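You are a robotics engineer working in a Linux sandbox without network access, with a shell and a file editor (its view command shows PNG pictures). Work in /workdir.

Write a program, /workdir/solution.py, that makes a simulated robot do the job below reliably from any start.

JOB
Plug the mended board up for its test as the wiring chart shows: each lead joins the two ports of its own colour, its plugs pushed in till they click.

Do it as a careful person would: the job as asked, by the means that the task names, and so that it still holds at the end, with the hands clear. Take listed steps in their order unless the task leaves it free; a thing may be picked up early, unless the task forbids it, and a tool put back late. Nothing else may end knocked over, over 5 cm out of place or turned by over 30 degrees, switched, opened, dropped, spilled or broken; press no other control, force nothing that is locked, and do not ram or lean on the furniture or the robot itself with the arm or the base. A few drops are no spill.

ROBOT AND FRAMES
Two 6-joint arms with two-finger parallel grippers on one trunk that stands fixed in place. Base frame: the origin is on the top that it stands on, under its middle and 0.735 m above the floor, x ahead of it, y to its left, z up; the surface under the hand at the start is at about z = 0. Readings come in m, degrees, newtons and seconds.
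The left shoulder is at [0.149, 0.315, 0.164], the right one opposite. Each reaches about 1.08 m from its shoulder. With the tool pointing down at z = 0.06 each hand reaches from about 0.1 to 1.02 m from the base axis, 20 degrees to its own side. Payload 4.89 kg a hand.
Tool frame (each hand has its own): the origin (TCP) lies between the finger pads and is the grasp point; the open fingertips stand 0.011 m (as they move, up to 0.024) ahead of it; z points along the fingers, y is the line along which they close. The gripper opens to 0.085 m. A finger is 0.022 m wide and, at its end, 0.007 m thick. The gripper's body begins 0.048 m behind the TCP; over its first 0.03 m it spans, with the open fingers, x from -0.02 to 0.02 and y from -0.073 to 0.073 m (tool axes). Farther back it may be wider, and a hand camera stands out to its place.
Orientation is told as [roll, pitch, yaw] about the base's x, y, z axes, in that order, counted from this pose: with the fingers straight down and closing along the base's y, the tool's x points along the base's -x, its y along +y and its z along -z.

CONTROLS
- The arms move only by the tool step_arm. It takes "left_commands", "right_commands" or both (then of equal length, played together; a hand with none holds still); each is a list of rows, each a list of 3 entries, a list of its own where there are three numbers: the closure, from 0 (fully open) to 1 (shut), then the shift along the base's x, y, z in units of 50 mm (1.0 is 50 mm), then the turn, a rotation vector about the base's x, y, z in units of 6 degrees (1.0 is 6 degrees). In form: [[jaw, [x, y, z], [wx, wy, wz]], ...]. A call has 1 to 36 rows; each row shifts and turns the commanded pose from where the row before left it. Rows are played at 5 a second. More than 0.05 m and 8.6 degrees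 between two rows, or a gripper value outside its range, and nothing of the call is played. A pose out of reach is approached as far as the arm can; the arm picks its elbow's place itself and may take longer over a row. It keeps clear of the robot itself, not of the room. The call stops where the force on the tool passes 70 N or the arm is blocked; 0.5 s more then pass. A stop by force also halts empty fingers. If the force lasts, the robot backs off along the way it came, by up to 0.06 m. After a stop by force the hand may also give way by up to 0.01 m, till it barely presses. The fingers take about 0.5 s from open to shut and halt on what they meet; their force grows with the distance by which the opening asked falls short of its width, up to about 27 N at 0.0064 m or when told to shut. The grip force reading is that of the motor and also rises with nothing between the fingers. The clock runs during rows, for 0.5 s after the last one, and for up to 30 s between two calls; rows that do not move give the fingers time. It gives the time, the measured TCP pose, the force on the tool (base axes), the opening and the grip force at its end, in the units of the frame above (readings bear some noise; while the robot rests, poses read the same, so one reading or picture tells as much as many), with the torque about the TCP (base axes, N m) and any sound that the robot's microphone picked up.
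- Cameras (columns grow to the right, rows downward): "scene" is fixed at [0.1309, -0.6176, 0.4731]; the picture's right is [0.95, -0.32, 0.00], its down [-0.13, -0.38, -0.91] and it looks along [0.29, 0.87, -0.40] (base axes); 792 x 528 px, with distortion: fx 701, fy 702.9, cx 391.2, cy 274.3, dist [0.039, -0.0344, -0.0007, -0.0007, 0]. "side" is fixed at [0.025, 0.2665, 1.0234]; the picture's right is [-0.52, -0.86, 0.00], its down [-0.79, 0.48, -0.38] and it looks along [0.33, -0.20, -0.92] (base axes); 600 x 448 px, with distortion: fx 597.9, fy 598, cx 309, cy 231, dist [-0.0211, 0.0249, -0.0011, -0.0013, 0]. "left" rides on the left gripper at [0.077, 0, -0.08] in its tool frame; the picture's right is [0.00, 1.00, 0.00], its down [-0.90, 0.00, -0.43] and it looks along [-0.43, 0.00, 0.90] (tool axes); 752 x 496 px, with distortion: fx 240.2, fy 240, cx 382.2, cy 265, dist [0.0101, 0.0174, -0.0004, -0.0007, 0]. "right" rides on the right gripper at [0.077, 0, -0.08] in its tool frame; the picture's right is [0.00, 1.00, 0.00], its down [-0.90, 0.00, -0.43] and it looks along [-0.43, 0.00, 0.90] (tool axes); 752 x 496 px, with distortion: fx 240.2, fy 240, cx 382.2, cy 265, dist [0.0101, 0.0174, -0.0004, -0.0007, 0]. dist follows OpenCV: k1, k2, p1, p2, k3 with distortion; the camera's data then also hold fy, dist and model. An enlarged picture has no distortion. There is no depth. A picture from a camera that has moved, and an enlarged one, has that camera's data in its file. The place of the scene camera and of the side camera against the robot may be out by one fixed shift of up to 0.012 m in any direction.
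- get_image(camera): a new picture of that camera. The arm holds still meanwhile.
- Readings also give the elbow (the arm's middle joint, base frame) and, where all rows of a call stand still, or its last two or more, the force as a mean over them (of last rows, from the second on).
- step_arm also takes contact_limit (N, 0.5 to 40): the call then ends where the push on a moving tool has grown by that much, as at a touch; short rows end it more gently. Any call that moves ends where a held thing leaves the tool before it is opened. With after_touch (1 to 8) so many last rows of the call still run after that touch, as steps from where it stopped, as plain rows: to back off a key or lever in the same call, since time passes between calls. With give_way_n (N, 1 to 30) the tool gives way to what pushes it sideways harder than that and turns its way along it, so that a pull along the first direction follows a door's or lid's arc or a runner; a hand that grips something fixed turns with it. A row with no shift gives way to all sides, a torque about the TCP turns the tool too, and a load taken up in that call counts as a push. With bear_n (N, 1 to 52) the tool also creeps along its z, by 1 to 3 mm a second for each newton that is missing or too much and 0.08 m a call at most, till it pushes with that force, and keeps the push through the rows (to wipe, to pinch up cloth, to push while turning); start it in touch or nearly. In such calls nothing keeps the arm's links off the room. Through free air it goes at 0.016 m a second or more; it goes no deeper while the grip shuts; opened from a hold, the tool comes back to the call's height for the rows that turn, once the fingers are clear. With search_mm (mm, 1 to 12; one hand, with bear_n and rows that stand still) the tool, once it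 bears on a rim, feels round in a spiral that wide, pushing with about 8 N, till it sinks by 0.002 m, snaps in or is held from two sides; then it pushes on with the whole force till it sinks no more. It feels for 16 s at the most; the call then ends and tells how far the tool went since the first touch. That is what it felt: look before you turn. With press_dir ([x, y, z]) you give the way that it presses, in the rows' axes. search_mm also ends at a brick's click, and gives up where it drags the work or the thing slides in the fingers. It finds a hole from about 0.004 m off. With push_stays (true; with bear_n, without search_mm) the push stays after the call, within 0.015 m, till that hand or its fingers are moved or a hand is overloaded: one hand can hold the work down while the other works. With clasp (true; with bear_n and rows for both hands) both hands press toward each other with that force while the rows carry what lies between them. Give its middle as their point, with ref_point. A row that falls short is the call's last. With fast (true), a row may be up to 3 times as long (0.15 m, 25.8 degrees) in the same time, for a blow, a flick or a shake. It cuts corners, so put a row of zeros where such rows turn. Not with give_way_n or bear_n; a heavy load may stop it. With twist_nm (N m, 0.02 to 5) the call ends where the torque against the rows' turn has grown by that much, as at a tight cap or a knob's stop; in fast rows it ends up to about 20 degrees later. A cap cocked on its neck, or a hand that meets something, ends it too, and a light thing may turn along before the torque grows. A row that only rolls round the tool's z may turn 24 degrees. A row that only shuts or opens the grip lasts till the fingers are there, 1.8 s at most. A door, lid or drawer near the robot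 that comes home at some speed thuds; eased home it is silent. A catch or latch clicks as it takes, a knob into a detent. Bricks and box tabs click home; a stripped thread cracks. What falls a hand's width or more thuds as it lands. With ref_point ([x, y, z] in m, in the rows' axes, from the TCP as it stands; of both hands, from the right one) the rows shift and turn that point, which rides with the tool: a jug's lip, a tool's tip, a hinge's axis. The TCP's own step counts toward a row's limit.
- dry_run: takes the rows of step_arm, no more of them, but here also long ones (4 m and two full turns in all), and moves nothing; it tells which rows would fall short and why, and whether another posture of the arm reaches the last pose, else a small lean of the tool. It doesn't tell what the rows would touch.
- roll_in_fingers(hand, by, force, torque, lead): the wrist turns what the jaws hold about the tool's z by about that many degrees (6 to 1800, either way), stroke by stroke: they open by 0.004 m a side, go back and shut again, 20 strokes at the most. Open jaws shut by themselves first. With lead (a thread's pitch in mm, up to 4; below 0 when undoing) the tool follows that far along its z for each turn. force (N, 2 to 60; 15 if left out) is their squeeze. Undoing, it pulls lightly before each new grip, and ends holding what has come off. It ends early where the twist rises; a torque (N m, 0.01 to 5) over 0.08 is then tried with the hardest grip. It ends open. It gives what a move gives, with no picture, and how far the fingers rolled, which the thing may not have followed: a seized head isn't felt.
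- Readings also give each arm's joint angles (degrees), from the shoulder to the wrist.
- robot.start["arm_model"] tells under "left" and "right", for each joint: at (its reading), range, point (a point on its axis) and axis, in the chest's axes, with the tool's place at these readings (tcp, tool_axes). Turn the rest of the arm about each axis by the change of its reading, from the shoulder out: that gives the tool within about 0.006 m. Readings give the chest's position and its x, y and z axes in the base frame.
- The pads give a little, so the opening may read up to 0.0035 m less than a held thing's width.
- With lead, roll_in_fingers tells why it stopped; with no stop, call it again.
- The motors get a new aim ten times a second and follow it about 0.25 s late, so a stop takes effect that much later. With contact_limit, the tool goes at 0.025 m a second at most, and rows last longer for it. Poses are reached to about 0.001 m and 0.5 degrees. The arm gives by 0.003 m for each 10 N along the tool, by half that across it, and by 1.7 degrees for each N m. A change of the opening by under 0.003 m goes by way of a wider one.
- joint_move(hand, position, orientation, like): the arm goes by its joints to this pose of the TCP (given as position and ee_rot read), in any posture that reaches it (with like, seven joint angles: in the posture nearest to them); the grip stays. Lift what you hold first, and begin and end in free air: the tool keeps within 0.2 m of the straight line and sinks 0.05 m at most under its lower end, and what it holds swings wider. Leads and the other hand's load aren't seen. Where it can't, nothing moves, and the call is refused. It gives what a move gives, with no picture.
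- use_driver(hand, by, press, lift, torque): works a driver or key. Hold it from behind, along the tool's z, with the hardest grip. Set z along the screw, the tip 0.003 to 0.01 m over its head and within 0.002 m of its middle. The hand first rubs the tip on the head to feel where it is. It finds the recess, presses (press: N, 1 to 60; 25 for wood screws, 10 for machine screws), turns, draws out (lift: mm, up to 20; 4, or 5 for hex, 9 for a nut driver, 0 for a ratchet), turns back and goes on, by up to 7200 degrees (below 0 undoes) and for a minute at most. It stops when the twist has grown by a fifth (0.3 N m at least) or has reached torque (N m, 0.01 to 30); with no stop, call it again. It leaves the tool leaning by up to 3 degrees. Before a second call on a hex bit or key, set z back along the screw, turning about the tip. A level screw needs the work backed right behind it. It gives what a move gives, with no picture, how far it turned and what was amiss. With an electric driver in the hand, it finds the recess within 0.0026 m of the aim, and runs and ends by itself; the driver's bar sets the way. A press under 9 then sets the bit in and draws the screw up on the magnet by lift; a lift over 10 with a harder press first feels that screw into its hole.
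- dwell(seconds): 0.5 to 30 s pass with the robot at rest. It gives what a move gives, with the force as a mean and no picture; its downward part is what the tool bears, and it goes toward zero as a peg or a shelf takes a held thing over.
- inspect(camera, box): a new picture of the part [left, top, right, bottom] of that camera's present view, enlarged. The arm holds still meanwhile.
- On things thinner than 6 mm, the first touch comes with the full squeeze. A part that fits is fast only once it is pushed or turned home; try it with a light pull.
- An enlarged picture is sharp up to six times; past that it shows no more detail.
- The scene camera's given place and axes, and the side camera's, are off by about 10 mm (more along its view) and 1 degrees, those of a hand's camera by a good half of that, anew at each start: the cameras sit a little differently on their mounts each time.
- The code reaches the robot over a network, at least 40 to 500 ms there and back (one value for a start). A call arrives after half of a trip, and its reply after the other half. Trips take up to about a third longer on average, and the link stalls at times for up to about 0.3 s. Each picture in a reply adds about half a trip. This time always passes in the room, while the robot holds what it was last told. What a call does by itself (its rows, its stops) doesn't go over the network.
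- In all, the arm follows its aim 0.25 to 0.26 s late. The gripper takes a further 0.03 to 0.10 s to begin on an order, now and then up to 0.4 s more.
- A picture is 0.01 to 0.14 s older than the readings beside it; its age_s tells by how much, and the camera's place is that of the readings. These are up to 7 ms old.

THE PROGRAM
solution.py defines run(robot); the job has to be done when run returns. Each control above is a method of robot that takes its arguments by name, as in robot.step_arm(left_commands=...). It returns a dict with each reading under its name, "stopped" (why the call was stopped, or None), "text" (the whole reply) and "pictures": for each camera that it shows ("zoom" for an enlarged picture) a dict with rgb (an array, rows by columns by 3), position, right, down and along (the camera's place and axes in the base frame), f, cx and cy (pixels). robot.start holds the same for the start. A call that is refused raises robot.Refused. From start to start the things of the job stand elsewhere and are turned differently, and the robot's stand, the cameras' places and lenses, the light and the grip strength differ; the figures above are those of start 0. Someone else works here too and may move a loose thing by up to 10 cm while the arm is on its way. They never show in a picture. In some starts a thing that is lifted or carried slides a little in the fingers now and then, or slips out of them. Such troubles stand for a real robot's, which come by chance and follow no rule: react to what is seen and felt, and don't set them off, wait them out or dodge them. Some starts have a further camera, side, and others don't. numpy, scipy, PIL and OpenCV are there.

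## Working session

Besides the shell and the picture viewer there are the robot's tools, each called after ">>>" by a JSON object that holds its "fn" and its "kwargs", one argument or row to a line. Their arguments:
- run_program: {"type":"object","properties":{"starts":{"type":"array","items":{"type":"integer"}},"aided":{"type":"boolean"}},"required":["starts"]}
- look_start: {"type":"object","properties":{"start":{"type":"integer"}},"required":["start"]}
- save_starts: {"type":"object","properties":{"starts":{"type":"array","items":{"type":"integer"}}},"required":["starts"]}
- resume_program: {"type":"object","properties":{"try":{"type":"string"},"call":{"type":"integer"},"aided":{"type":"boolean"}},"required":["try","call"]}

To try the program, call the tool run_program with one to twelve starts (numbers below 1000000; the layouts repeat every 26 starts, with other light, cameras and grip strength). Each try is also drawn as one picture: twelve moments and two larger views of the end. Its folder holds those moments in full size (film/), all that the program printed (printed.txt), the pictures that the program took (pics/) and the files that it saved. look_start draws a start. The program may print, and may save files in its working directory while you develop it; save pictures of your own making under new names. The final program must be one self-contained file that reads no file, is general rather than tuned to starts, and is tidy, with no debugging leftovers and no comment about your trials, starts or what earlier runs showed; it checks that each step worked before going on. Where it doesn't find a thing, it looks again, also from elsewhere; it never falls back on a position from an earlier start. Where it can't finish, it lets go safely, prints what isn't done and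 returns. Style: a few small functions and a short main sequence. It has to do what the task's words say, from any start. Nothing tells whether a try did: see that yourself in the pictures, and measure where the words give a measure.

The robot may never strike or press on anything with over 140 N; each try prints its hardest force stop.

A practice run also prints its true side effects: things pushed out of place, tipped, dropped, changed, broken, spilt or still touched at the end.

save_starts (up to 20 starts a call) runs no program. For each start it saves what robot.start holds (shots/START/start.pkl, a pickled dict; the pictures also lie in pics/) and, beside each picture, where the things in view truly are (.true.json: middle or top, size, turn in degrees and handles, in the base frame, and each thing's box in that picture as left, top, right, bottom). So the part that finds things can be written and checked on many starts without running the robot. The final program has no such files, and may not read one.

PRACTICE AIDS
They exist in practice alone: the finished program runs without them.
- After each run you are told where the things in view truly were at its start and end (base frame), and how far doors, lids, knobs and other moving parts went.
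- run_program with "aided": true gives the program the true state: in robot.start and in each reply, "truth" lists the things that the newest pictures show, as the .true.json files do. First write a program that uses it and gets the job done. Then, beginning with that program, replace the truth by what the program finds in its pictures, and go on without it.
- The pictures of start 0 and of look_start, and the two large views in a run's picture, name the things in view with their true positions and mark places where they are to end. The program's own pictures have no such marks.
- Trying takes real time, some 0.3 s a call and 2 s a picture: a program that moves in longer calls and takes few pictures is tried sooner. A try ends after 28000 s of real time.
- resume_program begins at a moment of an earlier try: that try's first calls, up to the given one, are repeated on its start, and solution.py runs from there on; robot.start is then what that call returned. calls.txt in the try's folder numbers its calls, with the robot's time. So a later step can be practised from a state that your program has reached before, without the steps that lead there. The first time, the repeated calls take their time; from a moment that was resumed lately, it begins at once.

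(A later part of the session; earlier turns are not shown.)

```bash
cd /workdir && cat dev/mk.sh && cat -n dev/p/a_vision.py
```

```text
#!/bin/sh
cd /workdir
cat dev/p/a_vision.py dev/p/b_work.py > dev/prog.py
if [ "$1" = final ]; then cp dev/prog.py solution.py; else cat dev/prog.py dev/p/z_hook.py > solution.py; fi
python3 -c "import sys; sys.path.insert(0,'.'); import solution" && wc -l dev/prog.py
     1	"""Plugs four coloured leads into the test board, each between the two ports of its own colour.
     2	
     3	The left arm does the work. Its camera first finds the ports and, from several sides, its own place on the hand.
     4	Loose plugs are moved out of the way before a lead is laid over their place. Lengths are in m, angles in degrees.
     5	"""
     6	from collections import Counter, defaultdict, namedtuple
     7	from itertools import combinations, permutations, product
     8	
     9	import cv2
    10	import numpy as np
    11	from scipy.ndimage import gaussian_filter1d, map_coordinates, maximum_filter
    12	from scipy.optimize import least_squares
    13	from scipy.spatial.transform import Rotation
    14	
    15	MM = 0.001
    16	X, Y, Z = np.eye(3)
    17	
    18	# Each lead's hue, the spread of that hue and its least saturation, in the order in which the leads are plugged in.
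    19	COLOURS = {"yellow": (49, 10, 0.56), "red": (1, 16, 0.38), "green": (136, 28, 0.27), "blue": (218, 22, 0.33)}
    20	
    21	# Sizes of a port (the white label on its top, its slot), of a plug and of a lead.
    22	LABEL_Z, LABEL_BACK, LABEL_HALF, SLOT_Z = 0.044, 0.0100, (0.0061, 0.0130), 0.0325
    23	PLUG_Z, PLUG_NOSE = 0.006, 0.011
    24	TIP_WIDTH_MM = {"yellow": 9.2, "red": 11.6, "green": 14.0, "blue": 7.0}
    25	LOOP_DEPTH, SLACK_REACH = 0.175, 0.25
    26	
    27	# The hand, and its opening when shut on a cable, on a plug, and on a plug that lies flat.
    28	FULL_OPENING, FINGER_HALF, FINGER_LENGTH = 0.085, 0.011, 0.0242
    29	CABLE_WIDTHS, PLUG_WIDTHS, FLAT_WIDTHS = (0.0012, 0.0075), (0.0105, 0.022), (0.0165, 0.0191)
    30	NARROW_RELEASE, WIDE_RELEASE = 0.027, 0.046
    31	USUAL_HOLD, LEAN = np.array([0.005, 0, -0.020]), 25
    32	BASE_ROOM, TRUNK_ROOM, CARRY_Z = 0.275, 0.14, 0.076
    33	IDLE_HAND = np.array([0.35, -0.4, 0.36])
    34	
    35	# Where the hand goes to look: for the board (base frame), at it (side, yaw, pitch, roll), for plugs (board frame).
    36	OVERVIEWS = [(0.36, 0.2, 0.25), (0.33, 0.15, 0.33), (0.40, 0.28, 0.30), (0.36, 0.2, 0.25)]
    37	BOARD_VIEWS = [(0, 45, 0, 0), (0, 0, -22, 0), (-0.03, -45, 0, 0), (-0.05, 0, 0, 25), (0, 0, 20, 0), (0.05, 0, 0, -25),
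    38	               (0.15, 0, 0, 0), (-0.15, 0, 0, 0)]
    39	LOOKOUTS = [(0.04, 0, 0.27), (0.07, -0.12, 0.22), (0.02, 0.12, 0.22), (0.12, -0.03, 0.25)]
    40	
    41	# How many grips in a row may miss and how often a lead is taken at most, and how often all ports are checked.
    42	MOST_MISSES, MOST_TURNS, MOST_ROUNDS = 6, 20, 6
    43	
    44	Plug = namedtuple("Plug", "colour middle yaw score")
    45	Grip = namedtuple("Grip", "along side height opening lean", defaults=[0])
    46	Hold = namedtuple("Hold", "offset lean")
    47	Spot = namedtuple("Spot", "middle cost")
    48	Table = namedtuple("Table", "plugs corner maps")
    49	Effort = namedtuple("Effort", "turns misses")
    50	
    51	# Grips in mm from a plug's middle, on its body or on the cable behind it, and how little each kind is liked.
    52	GRIPS = [Grip(*grip) for grip in [*product((-5, -3, -10), (0, -3, 3), (0, 4), (34, 27)),
    53	                                  *product((-32, -42), range(-8, 9), [0], (20, 14))]]
    54	ALONG_COST, OPENING_COST = {-5: 0, -3: 6, -10: 12, -32: 110, -42: 120}, {34: 0, 27: 7, 20: 0, 14: 10}
    55	SEATED_GRIP, STACKED_HEIGHT = Grip(-5, 0, 0, 27), 14
    56	
    57	
    58	def turn(yaw=0.0, pitch=0.0, roll=0.0):
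    59	    return Rotation.from_euler("xyz", [roll, pitch, yaw], degrees=True)
    60	
    61	
    62	def grid(*ranges):
    63	    return np.stack(np.meshgrid(*ranges, indexing="ij"), -1).reshape(-1, len(ranges)).astype(float)
    64	
    65	
    66	def apart(a, b):
    67	    """Horizontal distance between points."""
    68	    return np.linalg.norm(np.asarray(a)[..., :2] - np.asarray(b)[..., :2], axis=-1)
    69	
    70	
    71	# ---------------------------------------------------------------- pictures
    72	
    73	class View:
    74	    """A picture of the hand camera. `mount` is the camera's shift and turn against its nominal place."""
    75	
    76	    def __init__(self, picture, mount):
    77	        self.picture, self.rgb = picture, picture["rgb"].astype(np.float32)
    78	        self.set_mount(mount)
    79	
    80	    def set_mount(self, mount):
    81	        p = self.picture
    82	        axes = Rotation.from_matrix(np.array([p["right"], p["down"], p["along"]]).T)
    83	        self.origin = p["position"] + axes.apply(mount[:3])
    84	        self.axes = (axes * Rotation.from_rotvec(mount[3:])).as_matrix()
    85	        return self
    86	
    87	    def project(self, points):
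    88	        p = self.picture
    89	        local = (np.asarray(points) - self.origin) @ self.axes
    90	        x, y = np.moveaxis(local[..., :2] / np.maximum(local[..., 2:], MM), -1, 0)
    91	        k1, k2, p1, p2, k3 = p.get("dist", np.zeros(5))
    92	        r = np.minimum(x * x + y * y, 6.0)
    93	        gain = 1 + r * (k1 + r * (k2 + r * k3))
    94	        x, y = x * gain + 2 * p1 * x * y + p2 * (r + 2 * x * x), y * gain + 2 * p2 * x * y + p1 * (r + 2 * y * y)
    95	        return np.stack([p["cx"] + p["f"] * x, p["cy"] + p.get("fy", p["f"]) * y], -1)
    96	
    97	    def sample(self, image, points):
    98	        return sample(image, self.project(points)[..., ::-1])
    99	
   100	    def from_above(self, corner, size, z):
   101	        """The level plane at height z as a picture of one pixel a millimetre; rows run along x, columns along y."""
   102	        points = grid(corner[0] + np.arange(size[0]) * MM, corner[1] + np.arange(size[1]) * MM, [z])
   103	        pixels = self.project(points).reshape(*size, 2).astype(np.float32)
   104	        return cv2.remap(self.rgb, pixels, None, cv2.INTER_LINEAR)
   105	
   106	
   107	def sample(image, places):
   108	    return map_coordinates(image, np.moveaxis(places, -1, 0), order=1)
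   109	
   110	
   111	def colour_mask(rgb, colour, enough=1.0):
   112	    """Where the picture has this colour; a saturation of `enough` will do even if the colour's least is higher."""
   113	    middle, spread, least = COLOURS[colour]
   114	    hue, saturation, value = cv2.split(cv2.cvtColor(rgb, cv2.COLOR_RGB2HSV))
   115	    right_hue = abs((hue - middle + 180) % 360 - 180) < spread
   116	    return np.float32(right_hue & (saturation > min(least, enough)) & (value > 25))
   117	
   118	
   119	def without_large_areas(mask):
   120	    return mask * (1 - cv2.dilate(cv2.erode(mask, np.ones((38, 38))), np.ones((70, 70))))
   121	
   122	
   123	def colour_maps(view, corner, size):
   124	    """A map of each lead's colour on the table, whose grey serves to take the colour cast out."""
   125	    top = view.from_above(corner, size, 4 * MM)
   126	    grey = np.median(top[top.min(2) > 0], 0) if top.min(2).any() else np.ones(3, np.float32)
   127	    return {colour: without_large_areas(colour_mask(top * grey.mean() / grey, colour, 0.32)) for colour in COLOURS}
   128	
   129	
   130	def box_mean(image, rows, columns):
   131	    """Mean of the image over a range of row and column offsets from each pixel."""
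   132	    n = max(map(abs, rows + columns))
   133	    kernel = np.zeros((2 * n + 1, 2 * n + 1), np.float32)
   134	    kernel[n + rows[0]:n + rows[1] + 1, n + columns[0]:n + columns[1] + 1] = 1
   135	    return cv2.filter2D(image, -1, kernel / kernel.sum())
   136	
   137	
   138	def steepest_rise(view, image, points, way, reach):
   139	    """How far along `way` from the points the image rises most steeply, and its rise there per 0.1 mm."""
   140	    shifts = np.arange(-reach, reach + 1e-9, 0.1 * MM)
   141	    profile = view.sample(image, points + shifts[:, None, None] * way).mean(1)
   142	    rise = gaussian_filter1d(profile, 3, order=1, mode="nearest")
   143	    return shifts[rise.argmax()], rise.max()
   144	
   145	
   146	# ---------------------------------------------------------------- finding the ports
   147	
   148	def find_labels(view, corner=(0.2, -0.45), size=(480, 1250)):
   149	    """White port labels as (colour, middle), the clearest first."""
   150	    top = view.from_above(corner, size, LABEL_Z)
   151	    white = top.min(2) / max(np.percentile(view.rgb.min(2), 60), 1)
   152	    label = box_mean(white, (-6, 6), (-13, 13))
   153	    around = [box_mean(white, *box) for box in
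   154	              (((-6, 6), (15, 18)), ((-6, 6), (-18, -15)), ((-11, -8), (-13, 13)), ((8, 10), (-13, 13)))]
   155	    contrast = (label - np.mean(around, 0)) * (label > 1.1 * np.max(around, 0)) * (np.min(around, 0) > 0.01)
   156	    peaks = np.argwhere((contrast == maximum_filter(contrast, 21)) & (contrast > 0.3))
   157	    front = box_mean(top, (-12, -8), (-11, 11))
   158	    masks = {colour: colour_mask(front, colour) for colour in COLOURS}
   159	    return [(colour, np.r_[corner + at * MM, LABEL_Z]) for at in sorted(peaks, key=lambda at: -contrast[tuple(at)])
   160	            for colour in COLOURS if masks[colour][tuple(at)]]
   161	
   162	
   163	def find_label_row(view):
   164	    """The labels of all ports, two of each colour in one row, from right to left; None if they aren't all seen."""
   165	    labels = find_labels(view)
   166	    for (_, a), (_, b) in combinations(labels, 2):
   167	        row = [(colour, p) for colour, p in labels if abs(np.cross(b - a, p - a)[2]) < 4 * MM * apart(a, b)]
   168	        row = [label for colour in COLOURS for label in [label for label in row if label[0] == colour][:2]]
   169	        if len(row) == 2 * len(COLOURS):
   170	            return sorted(row, key=lambda label: label[1][1])
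   171	    return None
   172	
   173	
   174	def label_middle(view, guess):
   175	    """The exact middle of a label from its four edges, or None where it isn't seen well."""
   176	    white, middle = view.rgb.min(2), guess.copy()
   177	    for axis, other, half, length in ((X, Y, *LABEL_HALF), (Y, X, *LABEL_HALF[::-1])):
   178	        line = middle + np.linspace(-0.8, 0.8, 21)[:, None] * length * other
   179	        near, rise = steepest_rise(view, white, line - half * axis, axis, 2 * MM)
   180	        far, fall = steepest_rise(view, white, line + half * axis, -axis, 2 * MM)
   181	        if min(rise, fall) < 1 or abs(near + far) > 1.5 * MM:
   182	            return None
   183	        middle += (near - far) / 2 * axis
   184	    return middle
   185	
   186	
   187	def fit_mount(sightings, mount, labels):
   188	    """Camera mount and label places that best explain the sightings (view, label index, pixel), and the misses."""
   189	    def unpack(q):
   190	        return q[:6], np.c_[q[6:].reshape(-1, 2), labels[:, 2]]
   191	
   192	    def misses(q):
   193	        new_mount, places = unpack(q)
   194	        for view in {view for view, _, _ in sightings}:
   195	            view.set_mount(new_mount)
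   196	        return np.r_[np.ravel([view.project(places[i]) - pixel for view, i, pixel in sightings]),
   197	                     10 * (places - labels).ravel()]
   198	
   199	    fit = least_squares(misses, np.r_[mount, labels[:, :2].ravel()], loss="soft_l1", f_scale=0.3, x_scale=MM)
   200	    return *unpack(fit.x), abs(misses(fit.x)[:2 * len(sightings)])
   201	
   202	
   203	def calibrate(views, row):
   204	    """Camera mount and label places from views of the board; None if the views don't agree."""
   205	    colours, labels = [colour for colour, _ in row], np.array([place for _, place in row])
   206	    corner, size = labels.min(0)[:2] - 0.06, (np.ptp(labels, axis=0)[:2] / MM + 120).astype(int)
   207	    sightings = [(view, i, view.project(seen)) for view in views for colour, seen in find_labels(view, corner, size)
   208	                 for i, place in enumerate(labels)
   209	                 if colour == colours[i] and apart(seen, place) < 0.03 and apart(seen, view.origin) < view.origin[2]]
   210	    if len(sightings) < 16:
   211	        return None
   212	    mount, _, _ = fit_mount(sightings, np.zeros(6), labels)
   213	    row = find_label_row(views[0].set_mount(mount))
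   214	    if row is None:
   215	        return None
   216	    labels = np.array([place for _, place in row])
   217	    for _ in range(2):
   218	        sightings = [(view, i, view.project(seen)) for view in views for i, place in enumerate(labels)
   219	                     if (seen := label_middle(view.set_mount(mount), place)) is not None]
   220	        if len(sightings) < 20:
   221	            return None
   222	        mount, labels, misses = fit_mount(sightings, mount, labels)
   223	    return (mount, labels) if np.median(misses) < 0.4 else None
   224	
   225	
   226	# ---------------------------------------------------------------- finding the plugs
   227	
   228	# A plug's plan in mm, along it (toward the tip) and across it, from its middle.
   229	PLUG_INSIDE = grid(np.linspace(-11, 9.5, 6), np.linspace(-7.5, 7.5, 4))
   230	PLUG_OUTSIDE = np.r_[grid(np.linspace(-10.5, 9, 6), [-11, 11]), grid([-14.5, 13], np.linspace(-7, 7, 4))]
   231	PLUG_TIP, PLUG_BOOT = grid([13.5, 15, 16.5], [-2, 0, 2]), grid([-17.5, -16.5, -15.5], [-1, 0, 1])
   232	PLUG_CABLE = grid([-26, -24, -22], [-1, 0, 1])
   233	
   234	
   235	def laid_out(points, poses):
   236	    """Points of a plug's plan for each of the poses (row, column, yaw)."""
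   237	    turned = np.exp(1j * np.radians(poses[:, 2:])) * (points[:, 0] + 1j * points[:, 1])
   238	    return poses[:, None, :2] + np.stack([turned.real, turned.imag], -1)
   239	
   240	
   241	def find_plugs(view, colours, corner, size):
   242	    """Plugs lying on the table: a coloured body with a bright tip before it and a dark boot behind it."""
   243	    top, found = view.from_above(corner, size, PLUG_Z), []
   244	    light = top.min(2) / max(np.median(top.min(2)[top.min(2) > 0]) if top.any() else 1, 1)
   245	    for colour in colours:
   246	        mask = without_large_areas(colour_mask(top, colour))
   247	        soft = cv2.GaussianBlur(mask, None, 1.5)
   248	
   249	        def score(poses):
   250	            inside, outside, cable, tip, boot = (sample(image, laid_out(points, poses)).mean(1) for image, points in (
   251	                (soft, PLUG_INSIDE), (soft, PLUG_OUTSIDE), (soft, PLUG_CABLE), (light, PLUG_TIP), (light, PLUG_BOOT)))
   252	            return inside - 0.6 * outside + 0.15 * cable + 0.4 * np.clip(tip - boot, -1, 1)
   253	
   254	        cores = 2 * np.argwhere(box_mean(mask, (-5, 5), (-5, 5))[::2, ::2] > 0.6)
   255	        poses = np.array([[*core, yaw] for core in cores for yaw in range(-180, 180, 12)], float).reshape(-1, 3)
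   256	        scores = score(poses)
   257	        while len(poses) and scores.max() > 0.7:
   258	            best = poses[scores.argmax()]
   259	            for scale in (1, 0.5, 0.25):
   260	                near = best + scale * grid(range(-2, 3), range(-2, 3), range(-8, 9, 2))
   261	                best = near[score(near).argmax()]
   262	            middle, yaw = np.r_[corner + best[:2] * MM, PLUG_Z], (best[2] + 180) % 360 - 180
   263	            found.append(Plug(colour, middle, yaw, score(best[None])[0]))
   264	            scores[apart(poses, best) < 16] = 0
   265	    return sorted(found, key=lambda plug: -plug.score)
   266	
   267	
   268	def held_pose(view, colour, position, rotation):
   269	    """Middle (tool axes, from the TCP) and nose-down pitch of the held plug, and how many edges bear that out."""
   270	    tint, light = (cv2.GaussianBlur(image / max(np.percentile(image[100:400, 270:480], 97), 20), None, 2)
   271	                   for image in (colour_mask(view.rgb, colour) * np.ptp(view.rgb, axis=2), view.rgb.min(2)))
   272	    edges = [(tint, (-19.1, 0, 2), -X), (tint, (-12.5, 0, 2.9), Z), (tint, (10.5, 0, 5.8), -X),
   273	             (light, (19.3, 0, 1.9), -X)]
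   274	    for side in (-1, 1):
   275	        edges += [(tint, (-12.3, 6 * side, -5.7), Z), (tint, (9, 8.95 * side, 4.5), -side * Y),
   276	                  (light, (17.5, TIP_WIDTH_MM[colour] / 2 * side, 2), -side * Y)]
   277	
   278	    def placed(poses, point):
   279	        """A point of the plug (mm) in the base frame, for poses (x, y, z in mm, pitch) against the tool."""
   280	        pitch = Rotation.from_rotvec(poses[..., 3:] * Y, degrees=True)
   281	        return position + rotation.apply(poses[..., :3] + pitch.apply(point)) * MM
   282	
   283	    sight = rotation.inv().apply(position - view.origin) + USUAL_HOLD
   284	    sight /= np.linalg.norm(sight)
   285	    poses = np.r_[USUAL_HOLD / MM, 0] + grid(np.arange(-13, 13, 0.7), range(-12, 13, 4), range(-45, 46, 3)) @ [
   286	        [*np.cross(sight, Y), 0], [sight[0], 0, sight[2], 0], [0, 0, 0, 1]]
   287	    match = sum(side * np.minimum(view.sample(image, placed(poses, point + side * 1.2 * inward)), 0.6)
   288	                for image, point, inward in edges for side in (1, -1))
   289	    pose = poses[match.argmax()]
   290	    for reach in (2.0 * MM, 1.2 * MM):
   291	        seen = []
   292	        for image, point, inward in edges:
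   293	            at, way = placed(pose, point), rotation.apply(inward)
   294	            shift, rise = steepest_rise(view, image, at[None], way, reach)
   295	            if rise > 0.01:
   296	                seen.append((point, 0 if inward[1] else 1, view.project(at + shift * way)))
   297	        fit = least_squares(lambda q: [(view.project(placed(q, point)) - pixel)[axis] for point, axis, pixel in seen]
   298	                            + list((q - np.r_[USUAL_HOLD / MM, 0]) * [0.2, 0.2, 0.2, 0.05]), pose, loss="soft_l1")
   299	        pose = fit.x
   300	    return pose[:3] * MM, pose[3], np.sum(abs(fit.fun[:len(seen)]) < 3)
```

```bash
cd /workdir && cat -n dev/p/b_work.py
```

```text
     1	
     2	
     3	def plug_stands_out(view, port):
     4	    """How far the rear of the plug in this port stands out from where it is when home; None if no plug is seen."""
     5	    tint = colour_mask(view.rgb, port.colour) * np.ptp(view.rgb, axis=2)
     6	    tint = cv2.GaussianBlur(tint / max(np.percentile(tint, 99), 20), None, 2)
     7	    corners = port.seat + turn(port.yaw).apply(grid([-11.5], [-7, -6, 6, 7], [-5.8])) * MM
     8	    shift, rise = steepest_rise(view, tint, corners - 3 * MM * port.inward, port.inward, 7 * MM)
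     9	    body = view.sample(tint, port.seat + turn(port.yaw).apply(grid([-10, -7, -4], [-6, 0, 6], [6])) * MM)
    10	    return None if np.median(body) < 0.3 else 3 * MM - shift if rise > 0.01 else 0.0
    11	
    12	
    13	# ---------------------------------------------------------------- the arm
    14	
    15	class Arm:
    16	    """One arm. Its angles are the tool's yaw (not wrapped), pitch and roll; `aim` is the pose last commanded."""
    17	
    18	    def __init__(self, robot, hand):
    19	        self.robot, self.hand = robot, hand
    20	        self.base = np.array(robot.start["arm_model"][hand]["point"][0])
    21	        self.jaw, self.mount, self.wide, self.heard_pop = 0.0, np.zeros(6), None, False
    22	        self.read(robot.start)
    23	
    24	    def read(self, reply):
    25	        self.text, self.width = reply["text"], reply[f"{self.hand}_gripper_width"]
    26	        self.position = np.array(reply[f"{self.hand}_position"])
    27	        self.angles = np.array(reply[f"{self.hand}_ee_rot"], float)[::-1]
    28	        shoulder, *_, wrist = reply[f"{self.hand}_joint angles"]
    29	        self.angles[0] += 360 * round((wrist - shoulder - self.angles[0]) / 360)
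    30	        self.aim = self.position, self.angles
    31	
    32	    def play(self, rows, **options):
    33	        reply = self.robot.step_arm(**{f"{self.hand}_commands": rows}, **options)
    34	        self.read(reply)
    35	        self.heard_pop |= "pop" in self.text
    36	        return not reply["stopped"] and "out of reach" not in self.text
    37	
    38	    def off_base(self, points, least=BASE_ROOM):
    39	        """The points, pushed outward where they are too near the arm's own base."""
    40	        outward = (points - self.base) * (X + Y)
    41	        return points + outward * np.maximum(least / apart(points, self.base) - 1, 0)[..., None]
    42	
    43	    def rows_to(self, position, angles, step, spin=7):
    44	        """Rows from the aim to a pose, on a straight line that bends round the arm's base."""
    45	        def shifts(count):
    46	            least = np.linspace(*np.minimum(apart([start, position], self.base), BASE_ROOM), count + 1)
    47	            return np.diff(self.off_base(np.linspace(start, position, count + 1), least), axis=0)
    48	
    49	        start, old = self.aim
    50	        count = 1 + int(max(20 * np.linalg.norm(shifts(20), axis=1).max() / step, np.linalg.norm(angles - old) / spin))
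    51	        turns = Rotation.from_euler("xyz", np.linspace(old, angles, count + 1)[:, ::-1], degrees=True)
    52	        spins = (turns[1:] * turns[:-1].inv()).as_rotvec(degrees=True)
    53	        return [[self.jaw, list(shift / 0.05), list(spin / 6)] for shift, spin in zip(shifts(count), spins)]
    54	
    55	    def still(self, count):
    56	        return [[self.jaw, [0, 0, 0], [0, 0, 0]]] * count
    57	
    58	    def move(self, position, angles=None, step=0.035, rest=0, **options):
    59	        """Moves the tool to a pose; tells whether it got there."""
    60	        goal = np.array(position, float), np.array(self.aim[1] if angles is None else angles, float)
    61	        rows = self.rows_to(*goal, step) + self.still(rest)
    62	        arrived = all(self.play(rows[first:first + 36], **options) for first in range(0, len(rows), 36))
    63	        if arrived and np.linalg.norm(self.position - goal[0]) < 8 * MM:
    64	            self.aim = goal
    65	        return self.aim is goal
    66	
    67	    def lift(self, height):
    68	        return self.move(self.aim[0] + max(height - self.aim[0][2], 0) * Z, step=0.02)
    69	
    70	    def lower(self, position):
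    71	        """Goes slowly to a place, and eases off if it touches something on the way."""
    72	        if not self.move(position, step=0.003, contact_limit=6):
    73	            self.move(self.position + MM * Z)
    74	
    75	    def open_to(self, width):
    76	        self.jaw = 1 - width / FULL_OPENING
    77	        return self.move(*self.aim, rest=2)
    78	
    79	    def shut(self):
    80	        """Shuts the fingers slowly, as they may wedge on a cable."""
    81	        rows = [[1 - width / FULL_OPENING, [0, 0, 0], [0, 0, 0]] for width in np.arange(self.width, 0, -0.0035)[1:7]]
    82	        self.jaw = 1
    83	        self.play(rows + self.still(1))
    84	
    85	    def reaches(self, position, angles):
    86	        rows = self.rows_to(position, angles, 0.1, 20)
    87	        return "every row is in reach" in self.robot.dry_run(**{f"{self.hand}_commands": rows})["text"]
    88	
    89	    def holds(self, least=1.2 * MM, most=FULL_OPENING):
    90	        return self.jaw == 1 and "left the tool" not in self.text and least < self.width < most
    91	
    92	    def look(self):
    93	        view = View(self.robot.get_image(camera=self.hand)["pictures"][self.hand], self.mount)
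    94	        self.wide = view, self.position, turn(*self.angles)
    95	        return view
    96	
    97	    def look_at(self, point, zoom):
    98	        """An enlarged picture round a point; the last wide picture tells where in the view that lies."""
    99	        view, position, rotation = self.wide
   100	        pixel = view.project(position + (rotation * turn(*self.angles).inv()).apply(point - self.position))
   101	        size = np.array(view.rgb.shape[1::-1])
   102	        half = size / zoom / 2
   103	        middle = np.clip(pixel, half, size - half)
   104	        box = np.r_[middle - half, middle + half].round().astype(int).tolist()
   105	        return View(self.robot.inspect(camera=self.hand, box=box)["pictures"]["zoom"], self.mount)
   106	
   107	
   108	# ---------------------------------------------------------------- the board and the table before it
   109	
   110	class Port:
   111	    """`seat` is where the middle of a plug is when it is home, `front` a place on the table just before that."""
   112	
   113	    def __init__(self, colour, label, yaw):
   114	        self.colour, self.yaw, self.inward, self.plugged = colour, yaw, turn(yaw).apply(X), False
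   115	        self.seat = np.r_[label[:2], SLOT_Z] - (LABEL_BACK + PLUG_NOSE) * self.inward
   116	        self.front = np.r_[self.before_seat(0.04)[:2], PLUG_Z]
   117	
   118	    def before_seat(self, distance):
   119	        return self.seat - distance * self.inward
   120	
   121	
   122	class Board:
   123	    """The row of ports, the inner ones first. A place is its depth before the ports and its side from their middle."""
   124	
   125	    def __init__(self, colours, labels):
   126	        along = labels[-1] - labels[0]
   127	        self.yaw = np.degrees(np.arctan2(-along[0], along[1]))
   128	        self.origin = labels.mean(0) * (X + Y) - turn(self.yaw).apply(LABEL_BACK * X)
   129	        self.ports = sorted((Port(colour, label, self.yaw) for colour, label in zip(colours, labels)),
   130	                            key=lambda port: apart(port.seat, self.origin))
   131	
   132	    def point(self, depth, side, z):
   133	        return self.origin + turn(self.yaw).apply([-depth, side, z])
   134	
   135	    def place(self, points):
   136	        return (turn(-self.yaw).apply(points - self.origin)[..., :2] * [-1, 1]).T
   137	
   138	    def free_ports(self, colour):
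   139	        return [port for port in self.ports if port.colour == colour and not port.plugged]
   140	
   141	    def open_colours(self):
   142	        return [colour for colour in COLOURS if self.free_ports(colour)]
   143	
   144	    def before(self, ports, points, reach, margin):
   145	        """Whether the points lie in the strip of the table before these ports."""
   146	        (depth, side), sides = self.place(points), [self.place(port.seat)[1] for port in ports]
   147	        return (depth < reach + margin) & (min(sides) - margin < side) & (side < max(sides) + margin)
   148	
   149	    def under_lead(self, colour, points, margin):
   150	        """Whether the points lie where this colour's lead comes to lie, or too near its ports for the fingers."""
   151	        ports = [port for port in self.ports if port.colour == colour]
   152	        return self.before(ports, points, LOOP_DEPTH, margin) | self.before(ports, points, 0.04, 0.038)
   153	
   154	    def blocks(self, points):
   155	        """Whether the points lie over the board or over a seated plug."""
   156	        return np.any([self.place(points)[0] < MM]
   157	                      + [self.before([port], points, 0.022, 0.01) for port in self.ports if port.plugged], 0)
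   158	
   159	
   160	def find_board(arm):
   161	    """Finds the ports, and from views of them on all sides the camera's true mount; None if that fails."""
   162	    for overview in OVERVIEWS:
   163	        arm.move(overview, (0, 0, 0), rest=2)
   164	        views = [arm.look()]
   165	        row = find_label_row(views[0])
   166	        if row is None:
   167	            continue
   168	        middle = np.mean([place for _, place in row], 0) - LABEL_BACK * X
   169	        for side, *angles in BOARD_VIEWS:
   170	            arm.move(middle + side * Y + turn(*angles).apply([0.005, 0, 0.11]), angles, rest=2)
   171	            views.append(arm.look())
   172	        if found := calibrate(views, row):
   173	            arm.mount, labels = found
   174	            return Board([colour for colour, _ in row], labels)
   175	    return None
   176	
   177	
   178	def survey(arm, board, first):
   179	    """The loose plugs and a map of each colour on the table. Looks from further places while a plug is missing."""
   180	    corner = np.array([0.0, board.origin[1] - 0.45])
   181	    depth, seen, maps = int(board.origin[0] / MM), [], None
   182	    for lookout in np.roll(LOOKOUTS, -first, axis=0):
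   183	        arm.move(arm.off_base(board.point(*lookout)), (0, 10, 0), rest=2)
   184	        view, plugs = arm.look(), []
   185	        maps = maps or colour_maps(view, corner, (depth - 10, 900))
   186	        seen += find_plugs(view, board.open_colours(), corner, (depth + 20, 900))
   187	        for plug in sorted(seen, key=lambda plug: -plug.score):
   188	            same = [other for other in plugs if other.colour == plug.colour]
   189	            if (board.place(plug.middle)[0] > 0.011 and len(same) < len(board.free_ports(plug.colour))
   190	                    and all(apart(plug.middle, other.middle) > 0.016 for other in same)):
   191	                plugs.append(plug)
   192	        if sum(plug.score > 0.9 for plug in plugs) == sum(not port.plugged for port in board.ports):
   193	            break
   194	    return Table(plugs, corner, maps)
   195	
   196	
   197	# ---------------------------------------------------------------- what to do next
   198	
   199	def earlier(colour):
   200	    return list(COLOURS)[:list(COLOURS).index(colour)]
   201	
   202	
   203	def partners(table, plug):
   204	    return [other for other in table.plugs if other.colour == plug.colour and other is not plug]
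   205	
   206	
   207	def tangled(table, plug):
   208	    """Whether the plug's lead crosses another lead or itself."""
   209	    tails = np.array([end.middle - np.linspace(0, 0.09, 19)[:, None] * turn(end.yaw).apply(X)
   210	                      for end in [plug] + partners(table, plug)])
   211	    _, parts = cv2.connectedComponents(cv2.dilate(np.uint8(sum(table.maps.values())), np.ones((4, 4))))
   212	    numbers = map_coordinates(parts, (tails[:, :7, :2] - table.corner).T / MM, order=0)
   213	    leads = {colour: np.uint8(np.isin(parts, numbers[numbers > 0]) * mask) for colour, mask in table.maps.items()}
   214	
   215	    def reaches_into(a, b):
   216	        outline = cv2.fillConvexPoly(0 * a, cv2.convexHull(cv2.findNonZero(b)), 1) if b.any() else b
   217	        return (a * cv2.erode(outline, np.ones((11, 11)))).sum() > 30
   218	
   219	    return (any(reaches_into(leads[a], leads[b]) for a, b in permutations(COLOURS, 2) if plug.colour in (a, b))
   220	            or any(apart(tails[0][:, None], tail).min() < 0.008 for tail in tails[1:]))
   221	
   222	
   223	def best_spot(arm, board, table, colour, cost):
   224	    """The place for a plug that is in easy reach, out of the other leads' way, and the best by `cost`."""
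   225	    spots = np.array([board.point(*place, PLUG_Z) for place in grid(np.arange(4, 28) / 100, np.arange(-30, 31) / 100)])
   226	    others = cv2.GaussianBlur(np.max([table.maps[other] for other in COLOURS if other != colour], 0), None, 16)
   227	    bad = [apart(spots, arm.base) < BASE_ROOM + 0.015, apart(spots, np.zeros(2)) < TRUNK_ROOM]
   228	    bad += [apart(spots, plug.middle) < 0.05 for plug in table.plugs if plug.colour != colour]
   229	    bad += [board.under_lead(other, spots, 0.04) for other in COLOURS
   230	            if other in earlier(colour) or other != colour and len(board.free_ports(other)) < 2]
   231	    for port in board.ports:
   232	        if port.colour == colour and port.plugged:
   233	            bad += [apart(spots, port.seat) > SLACK_REACH] * 3
   234	        elif port.colour == colour:
   235	            bad += [board.before([port], spots, 0.07, 0.05)]
   236	    costs = np.sum(bad, 0) + cost(spots, lambda at: sample(others, (at[:, :2] - table.corner) / MM))
   237	    return Spot(spots[costs.argmin()], costs.min())
   238	
   239	
   240	def parking_spot(arm, board, table, plug):
   241	    """A place near by with room behind it for the lead, on the plug's own side of its partner, which may follow it."""
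   242	    def cost(spots, crowding):
   243	        total = apart(spots, plug.middle) + sum(crowding(spots - back * X) for back in (0, 0.05, 0.1))
   244	        total += sum(crowding((spots + plug.middle) / 2 - back * X) for back in (0, 0.08)) / 2
   245	        for partner in partners(table, plug):
   246	            gap = np.min([np.sign(plug.middle - partner.middle)[1] * (at - partner.middle)[:, 1]
   247	                          for at in (spots, (spots + plug.middle) / 2)], 0)
   248	            total += (gap < 0.02) + np.maximum(0.07 - gap, 0) + 2 * (apart(spots, partner.middle) < 0.05)
   249	            total += 0.5 * (abs(spots - partner.middle)[:, 1] > 0.13)
   250	        return total
   251	
   252	    return best_spot(arm, board, table, plug.colour, cost)
   253	
   254	
   255	def landing_spot(arm, board, table, colour, goal):
   256	    """A place for the free plug of a hoisted lead, with a clear strip from there to the held plug's goal."""
< truncated lines 257-282 >
...	        return effort.turns[plug.colour] < MOST_TURNS / 2 and len(effort.misses[plug.colour]) < MOST_MISSES
   283	
   284	    if port := stuck_port(board, table, effort):
   285	        return Plug(port.colour, port.seat, port.yaw, 1), port
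   286	    todo = [plug for plug in table.plugs if effort.turns[plug.colour] < MOST_TURNS]
   287	    if not todo:
   288	        return None
   289	    ports = board.free_ports(min(todo, key=urgency).colour)
   290	    plug, port = min((plug for plug in todo if plug.colour == ports[0].colour),
   291	                     key=lambda plug: abs(plug.middle - ports[0].seat)[1]), ports[0]
   292	    in_way = [other for other in todo if len(ports) == 2 and movable(other) and any(
   293	        board.free_ports(colour) and board.under_lead(colour, other.middle, 0.018) for colour in earlier(other.colour))]
   294	    awkward = [other for other in partners(table, plug) if movable(other) and not tangled(table, plug)
   295	               and (board.before([port], other.middle, 0.07, 0.035) or apart(other.middle, arm.base) < BASE_ROOM)]
   296	    if in_way or awkward:
   297	        port, plug = None, min(in_way or awkward, key=lambda plug: (
   298	            -len(earlier(plug.colour)), parking_spot(arm, board, table, plug).cost))
   299	    own = [plug] + partners(table, plug)
   300	    return own[len(effort.misses[plug.colour]) // 2 % len(own)], port
   301	
   302	
   303	# ---------------------------------------------------------------- handling a plug
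   304	
   305	def choose_grip(view, board, plug, misses):
   306	    """The grip, on the plug or else on its cable, whose fingers come down clearest, and unlike those that missed.
   307	
   308	    After every other miss the grip leans, which suits a plug whose cable holds its tail up.
   309	    """
   310	    def places(points):
   311	        return laid_out(points, np.array([[70, 70, plug.yaw]]))[0]
   312	
   313	    corner = plug.middle[:2] - 0.07
   314	    maps = colour_maps(view, corner, (140, 140))
   315	    body = places(np.array([[-15, -11.5], [-15, 11.5], [13, 11.5], [13, -11.5]]))[:, ::-1].round().astype(np.int32)
   316	    things = cv2.fillConvexPoly(np.max(list(maps.values()), 0), body, 0)
   317	    thick = cv2.dilate(cv2.erode(things, np.ones((9, 9))), np.ones((15, 15)))
   318	
   319	    def cost(grip):
   320	        plan = grid(range(-12, 13), np.arange(-grip.opening / 2 - 14, grip.opening / 2 + 15))
   321	        plan = plan[abs(plan[:, 1]) > 5.5]
   322	        high, low, pads = (places(points + grip[:2]) for points in (
   323	            plan, plan[abs(plan[:, 1]) < grip.opening / 2 + 8], grid(range(-4, 5, 2), [-1, 0, 1])))
   324	        blocked = board.blocks(np.c_[corner + high * MM, np.zeros(len(high))])
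   325	        return (ALONG_COST[grip.along] + abs(grip.side) + OPENING_COST[grip.opening] + 8 * grip.height
   326	                + 300 * (1 - sample(maps[plug.colour], pads).mean())
   327	                + sample(things, low).sum() * (0.25 if grip.height else 1)
   328	                + 2 * sample(thick, low).sum() + 0.1 * sample(thick, high).sum() + 5 * blocked.sum()
   329	                + 30 * sum((grip.along == other.along) + (grip[:4] == other[:4]) for other in misses if other))
   330	
   331	    return min(GRIPS, key=cost)._replace(lean=LEAN * (len(misses) % 2))
   332	
   333	
   334	def choose_pose(arm, plug, grip):
   335	    """The tool's pose for a grip if the arm reaches that, else one that leans, turns the long way round or is askew."""
   336	    spins, leans = (0, -np.copysign(360, plug.yaw)), (grip.lean, LEAN - grip.lean, -LEAN)
   337	    for skew, spin, lean in product((0, 25, -25), spins, leans):
   338	        angles = np.array([plug.yaw + spin + skew, lean, 0])
   339	        pads = plug.middle + turn(plug.yaw).apply([grip.along, grip.side, grip.height - 4.7]) * MM
   340	        edge = np.sign(lean) * FINGER_HALF * X
   341	        position = pads + turn(angles[0]).apply(edge / 2) + turn(*angles).apply(FINGER_LENGTH * Z - edge)
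   342	        if abs(angles[0]) < 250 and arm.reaches(position, angles) and arm.reaches(position + 0.05 * Z, angles):
   343	            return position, angles
   344	    return None
   345	
   346	
   347	def grasp(arm, plug, grip):
   348	    """Comes down round a plug or its cable and shuts the fingers; gives the hold, or None with the hand empty."""
   349	    pose = choose_pose(arm, plug, grip)
   350	    if pose is None:
   351	        return None
   352	    position, angles = pose
   353	    arm.jaw = 1 - grip.opening * MM / FULL_OPENING
   354	    if arm.move(position + 0.04 * Z, angles):
   355	        arm.lower(position)
   356	    if np.linalg.norm(arm.position - position) < 0.008:
   357	        arm.shut()
   358	        along, _, height = turn(*arm.angles).inv().apply(plug.middle - arm.position)
   359	        if arm.holds(*(CABLE_WIDTHS if grip.along < -PLUG_NOSE / MM else PLUG_WIDTHS)):
   360	            return Hold(np.array([along, 0, max(height, -FINGER_LENGTH)]), angles[1])
   361	    return let_go(arm, grip.opening * MM)
   362	
   363	
   364	def let_go(arm, opening):
   365	    arm.open_to(opening)
   366	    arm.move(arm.aim[0] + 0.05 * Z, step=0.02)
   367	
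   368	
   369	def roll_over(arm, way):
   370	    """Lets go of a plug that stands on its narrow side or edge, and rolls it flat under the shut fingertips."""
   371	    position, (yaw, *_) = arm.aim
   372	    sideways, over = way * turn(yaw).apply(Y), position * (X + Y) + (FINGER_LENGTH + 0.024) * Z
   373	    let_go(arm, NARROW_RELEASE)
   374	    arm.open_to(0)
   375	    if arm.move(over - 2 * MM * sideways, (yaw, 0, 0), step=0.01):
   376	        arm.play(arm.still(6) + arm.rows_to(over + 0.022 * sideways, arm.aim[1], 2 * MM) + arm.still(6), bear_n=4)
   377	    arm.lift(CARRY_Z)
   378	
   379	
   380	def take(arm, board, table, plug, misses):
   381	    """Looks at a loose plug from near by and picks it up; gives the hold, or None with the hand empty."""
   382	    arm.move(arm.off_base(plug.middle + [0.06, 0, 0.104]), (0, 0, 0), rest=2)
   383	    view = arm.look_at(plug.middle, 2.4)
   384	    seen = [other for other in find_plugs(view, [plug.colour], plug.middle[:2] - 0.06, (120, 120))
   385	            if apart(other.middle, plug.middle) < 0.015]
   386	    grip = seen and choose_grip(view, board, seen[0], misses)
   387	    misses.append(grip)
   388	    may_hide_another = len(table.plugs) < sum(not port.plugged for port in board.ports)
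   389	    hold = grip and (may_hide_another and grasp(arm, seen[0], grip._replace(height=STACKED_HEIGHT))
   390	                     or grasp(arm, seen[0], grip))
   391	    if hold and not arm.holds(*FLAT_WIDTHS) and arm.holds(*PLUG_WIDTHS) and len(misses) % 3:
   392	        return roll_over(arm, (-1) ** len(misses))
   393	    if hold and not (arm.lift(CARRY_Z) and arm.holds()):
   394	        return let_go(arm, WIDE_RELEASE)
   395	    return hold
   396	
   397	
   398	def unplug(arm, port, out=0):
   399	    """Pulls the plug out of a port; gives the hold, or None with the hand empty."""
   400	    arm.move(port.seat + 0.085 * Z, (port.yaw, 0, 0))
   401	    hold = grasp(arm, Plug(port.colour, port.before_seat(out), port.yaw, 1), SEATED_GRIP)
   402	    if not hold:
   403	        return None
   404	    port.plugged = False
   405	    if not (arm.move(arm.aim[0] - 0.02 * port.inward, step=0.005) and arm.holds()):
   406	        return let_go(arm, NARROW_RELEASE)
   407	    arm.heard_pop = False
   408	    return hold
   409	
   410	
   411	def carry(arm, hold, middle, yaw, **options):
   412	    """Brings the held plug, level, to a place; tells whether it got there and is still held."""
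   413	    angles = np.clip(yaw, -100, 100), hold.lean, 0
   414	    position = middle - turn(*angles).apply(hold.offset)
   415	    return arm.holds() and arm.move(position, angles, 0.02, **options) and arm.holds()
   416	
   417	
   418	def hoist(arm, hold, landing, goal):
   419	    """Lifts the whole lead clear of all others and trails it down again, its free plug first, at `landing`."""
   420	    way = (goal - landing) * (X + Y)
   421	    yaw = np.degrees(np.arctan2(way[1], way[0]))
   422	    arm.move(arm.off_base(arm.aim[0] * (X + Y) - turn(arm.aim[1][0]).apply(0.03 * X)) + 0.39 * Z, step=0.02)
   423	    return all(carry(arm, hold, arm.off_base(landing + share * way) + height * Z, yaw, rest=rest)
   424	               for share, height, rest in ((0.15, 0.36, 6), (0.2, 0.29, 0), (0.75, 0.19, 0), (1, 0.05, 0)))
   425	
   426	
   427	def lay_down(arm, hold, spot, yaw=0):
   428	    """Lays the held plug down at the spot, or as near to it as the hand gets."""
   429	    hold = hold._replace(lean=np.clip(hold.lean, 0, LEAN))
   430	    arm.move(np.maximum(arm.aim[0], [-1, -1, CARRY_Z]), (arm.aim[1][0], hold.lean, 0), step=0.02)
   431	    carry(arm, hold, spot + 0.04 * Z, yaw)
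   432	    if arm.holds():
   433	        arm.lower(arm.aim[0] * (X + Y) + (PLUG_Z + MM - turn(*arm.angles).apply(hold.offset)[2]) * Z)
   434	    let_go(arm, WIDE_RELEASE)
   435	
   436	
   437	def fits_port(arm, hold):
   438	    """Whether the plug is held so that it can be pushed home without the fingers meeting the port."""
   439	    finger_edge = np.array([[FINGER_HALF, 0, -FINGER_LENGTH], [FINGER_HALF, 0, -0.006]])
   440	    ahead = turn(0, hold.lean).apply(finger_edge - hold.offset)[:, 0].max()
   441	    return arm.holds(*FLAT_WIDTHS) and -20 < hold.lean < 32 and -0.003 < ahead < PLUG_NOSE - MM
   442	
   443	
   444	def measure_hold(arm, colour):
   445	    """The hold as the camera sees it, with the lean that leaves the plug a little nose-up; None if it isn't clear."""
   446	    rotation = turn(*arm.angles)
   447	    view = arm.look_at(arm.position + rotation.apply([0.004, 0, -0.018]), 4)
   448	    offset, pitch, edges = held_pose(view, colour, arm.position, rotation)
   449	    return Hold(offset, -pitch - 2) if edges >= 7 else None
   450	
   451	
   452	def plug_in(arm, hold, port):
   453	    """Lines the held plug up with the port and feels it in till it clicks. Gives the hold if it didn't go in."""
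   454	    for _ in range(3):
   455	        if not carry(arm, hold, port.before_seat(0.02), port.yaw, rest=1):
   456	            break
   457	        measured = measure_hold(arm, port.colour)
   458	        hold = measured or hold
   459	        if not (measured and fits_port(arm, hold) and carry(arm, hold, port.before_seat(0.0115), port.yaw, rest=1)):
   460	            break
   461	        arm.play(arm.still(3), bear_n=16, search_mm=5, press_dir=list(port.inward))
   462	        short = (port.seat - arm.position - turn(*arm.angles).apply(hold.offset)) @ port.inward
   463	        if "snap" in arm.text and short < 2.5 * MM:
   464	            port.plugged = True
   465	            return let_go(arm, NARROW_RELEASE)
   466	    else:
   467	        carry(arm, hold, port.before_seat(0.02), port.yaw)
   468	    return hold
   469	
   470	
   471	# ---------------------------------------------------------------- the job
   472	
   473	def deliver(arm, board, table, plug, hold, port, effort):
   474	    """Puts the held plug into its port, or aside if it has none; if it doesn't go in, lays it down for a new grip."""
   475	    goal = port.front if port else parking_spot(arm, board, table, plug).middle
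   476	    hoisted = len(board.free_ports(plug.colour)) == 2 and (
   477	        len(effort.misses[plug.colour]) > 2 or not partners(table, plug) or tangled(table, plug))
   478	    if hoisted:
   479	        hoist(arm, hold, landing_spot(arm, board, table, plug.colour, goal).middle, goal)
   480	    if port and fits_port(arm, hold) and carry(arm, hold, goal + 0.05 * Z, port.yaw):
   481	        hold = plug_in(arm, hold, port)
   482	    if hold:
   483	        lay_down(arm, hold, goal, arm.aim[1][0] if hoisted and not port else 0)
   484	
   485	
   486	def check_ports(arm, board):
   487	    """Looks at each port from above and seats anew a plug that stands out; tells whether all plugs were home."""
   488	    arm.heard_pop, home = False, []
   489	    for port in sorted(board.ports, key=lambda port: port.seat[1]):
   490	        arm.move(port.seat + 0.04 * port.inward + 0.085 * Z, (port.yaw, 0, 0), rest=2)
   491	        out = plug_stands_out(arm.look_at(port.seat, 4), port)
   492	        port.plugged = out is not None and out < 0.9 * MM
   493	        home.append(port.plugged)
   494	        hold = out is not None and not port.plugged and unplug(arm, port, out)
   495	        if hold and (hold := plug_in(arm, hold, port)):
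   496	            lay_down(arm, hold, port.front)
   497	    return all(home)
   498	
   499	
   500	def plug_up(arm, board, effort):
   501	    """Plugs in one plug after another, moving aside those that lie in the way, till a plug is heard to come out."""
   502	    while not arm.heard_pop and not all(port.plugged for port in board.ports):
   503	        table = survey(arm, board, sum(map(len, effort.misses.values())))
   504	        step = next_step(arm, board, table, effort)
   505	        if step is None:
   506	            return
   507	        plug, port = step
   508	        effort.turns[plug.colour] += 1
   509	        hold = unplug(arm, port) if port and port.plugged else take(arm, board, table, plug, effort.misses[plug.colour])
   510	        if hold:
   511	            deliver(arm, board, table, plug, hold, port, effort)
   512	            if port is None or port.plugged:
   513	                effort.misses[plug.colour].clear()
   514	
   515	
   516	def do_job(arm, other):
   517	    """Gives the colours of the leads that aren't plugged in at both ends."""
   518	    other.lift(IDLE_HAND[2])
   519	    other.move(IDLE_HAND)
   520	    board, effort = find_board(arm), Effort(Counter(), defaultdict(list))
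   521	    if board is None:
   522	        print("The ports weren't found.")
   523	        return list(COLOURS)
   524	    for _ in range(MOST_ROUNDS):
   525	        plug_up(arm, board, effort)
   526	        if check_ports(arm, board):
   527	            break
   528	    arm.move(board.point(*LOOKOUTS[0]), (0, 0, 0))
   529	    return board.open_colours()
   530	
   531	
   532	def run(robot):
   533	    arm = Arm(robot, "left")
   534	    try:
   535	        undone = do_job(arm, Arm(robot, "right"))
   536	    except robot.Refused as refusal:
   537	        if arm.holds():
   538	            arm.lower(arm.position * (X + Y) + (FINGER_LENGTH + 2 * MM) * Z)
   539	        let_go(arm, NARROW_RELEASE)
   540	        print(f"Not done: the leads aren't all plugged in and checked, as the robot refused a call: {refusal}")
   541	        return
   542	    if undone:
   543	        print(f"Not done: these leads aren't plugged in at both ends: {', '.join(undone)}.")
   544	    else:
   545	        print("All four leads are plugged in.")
```

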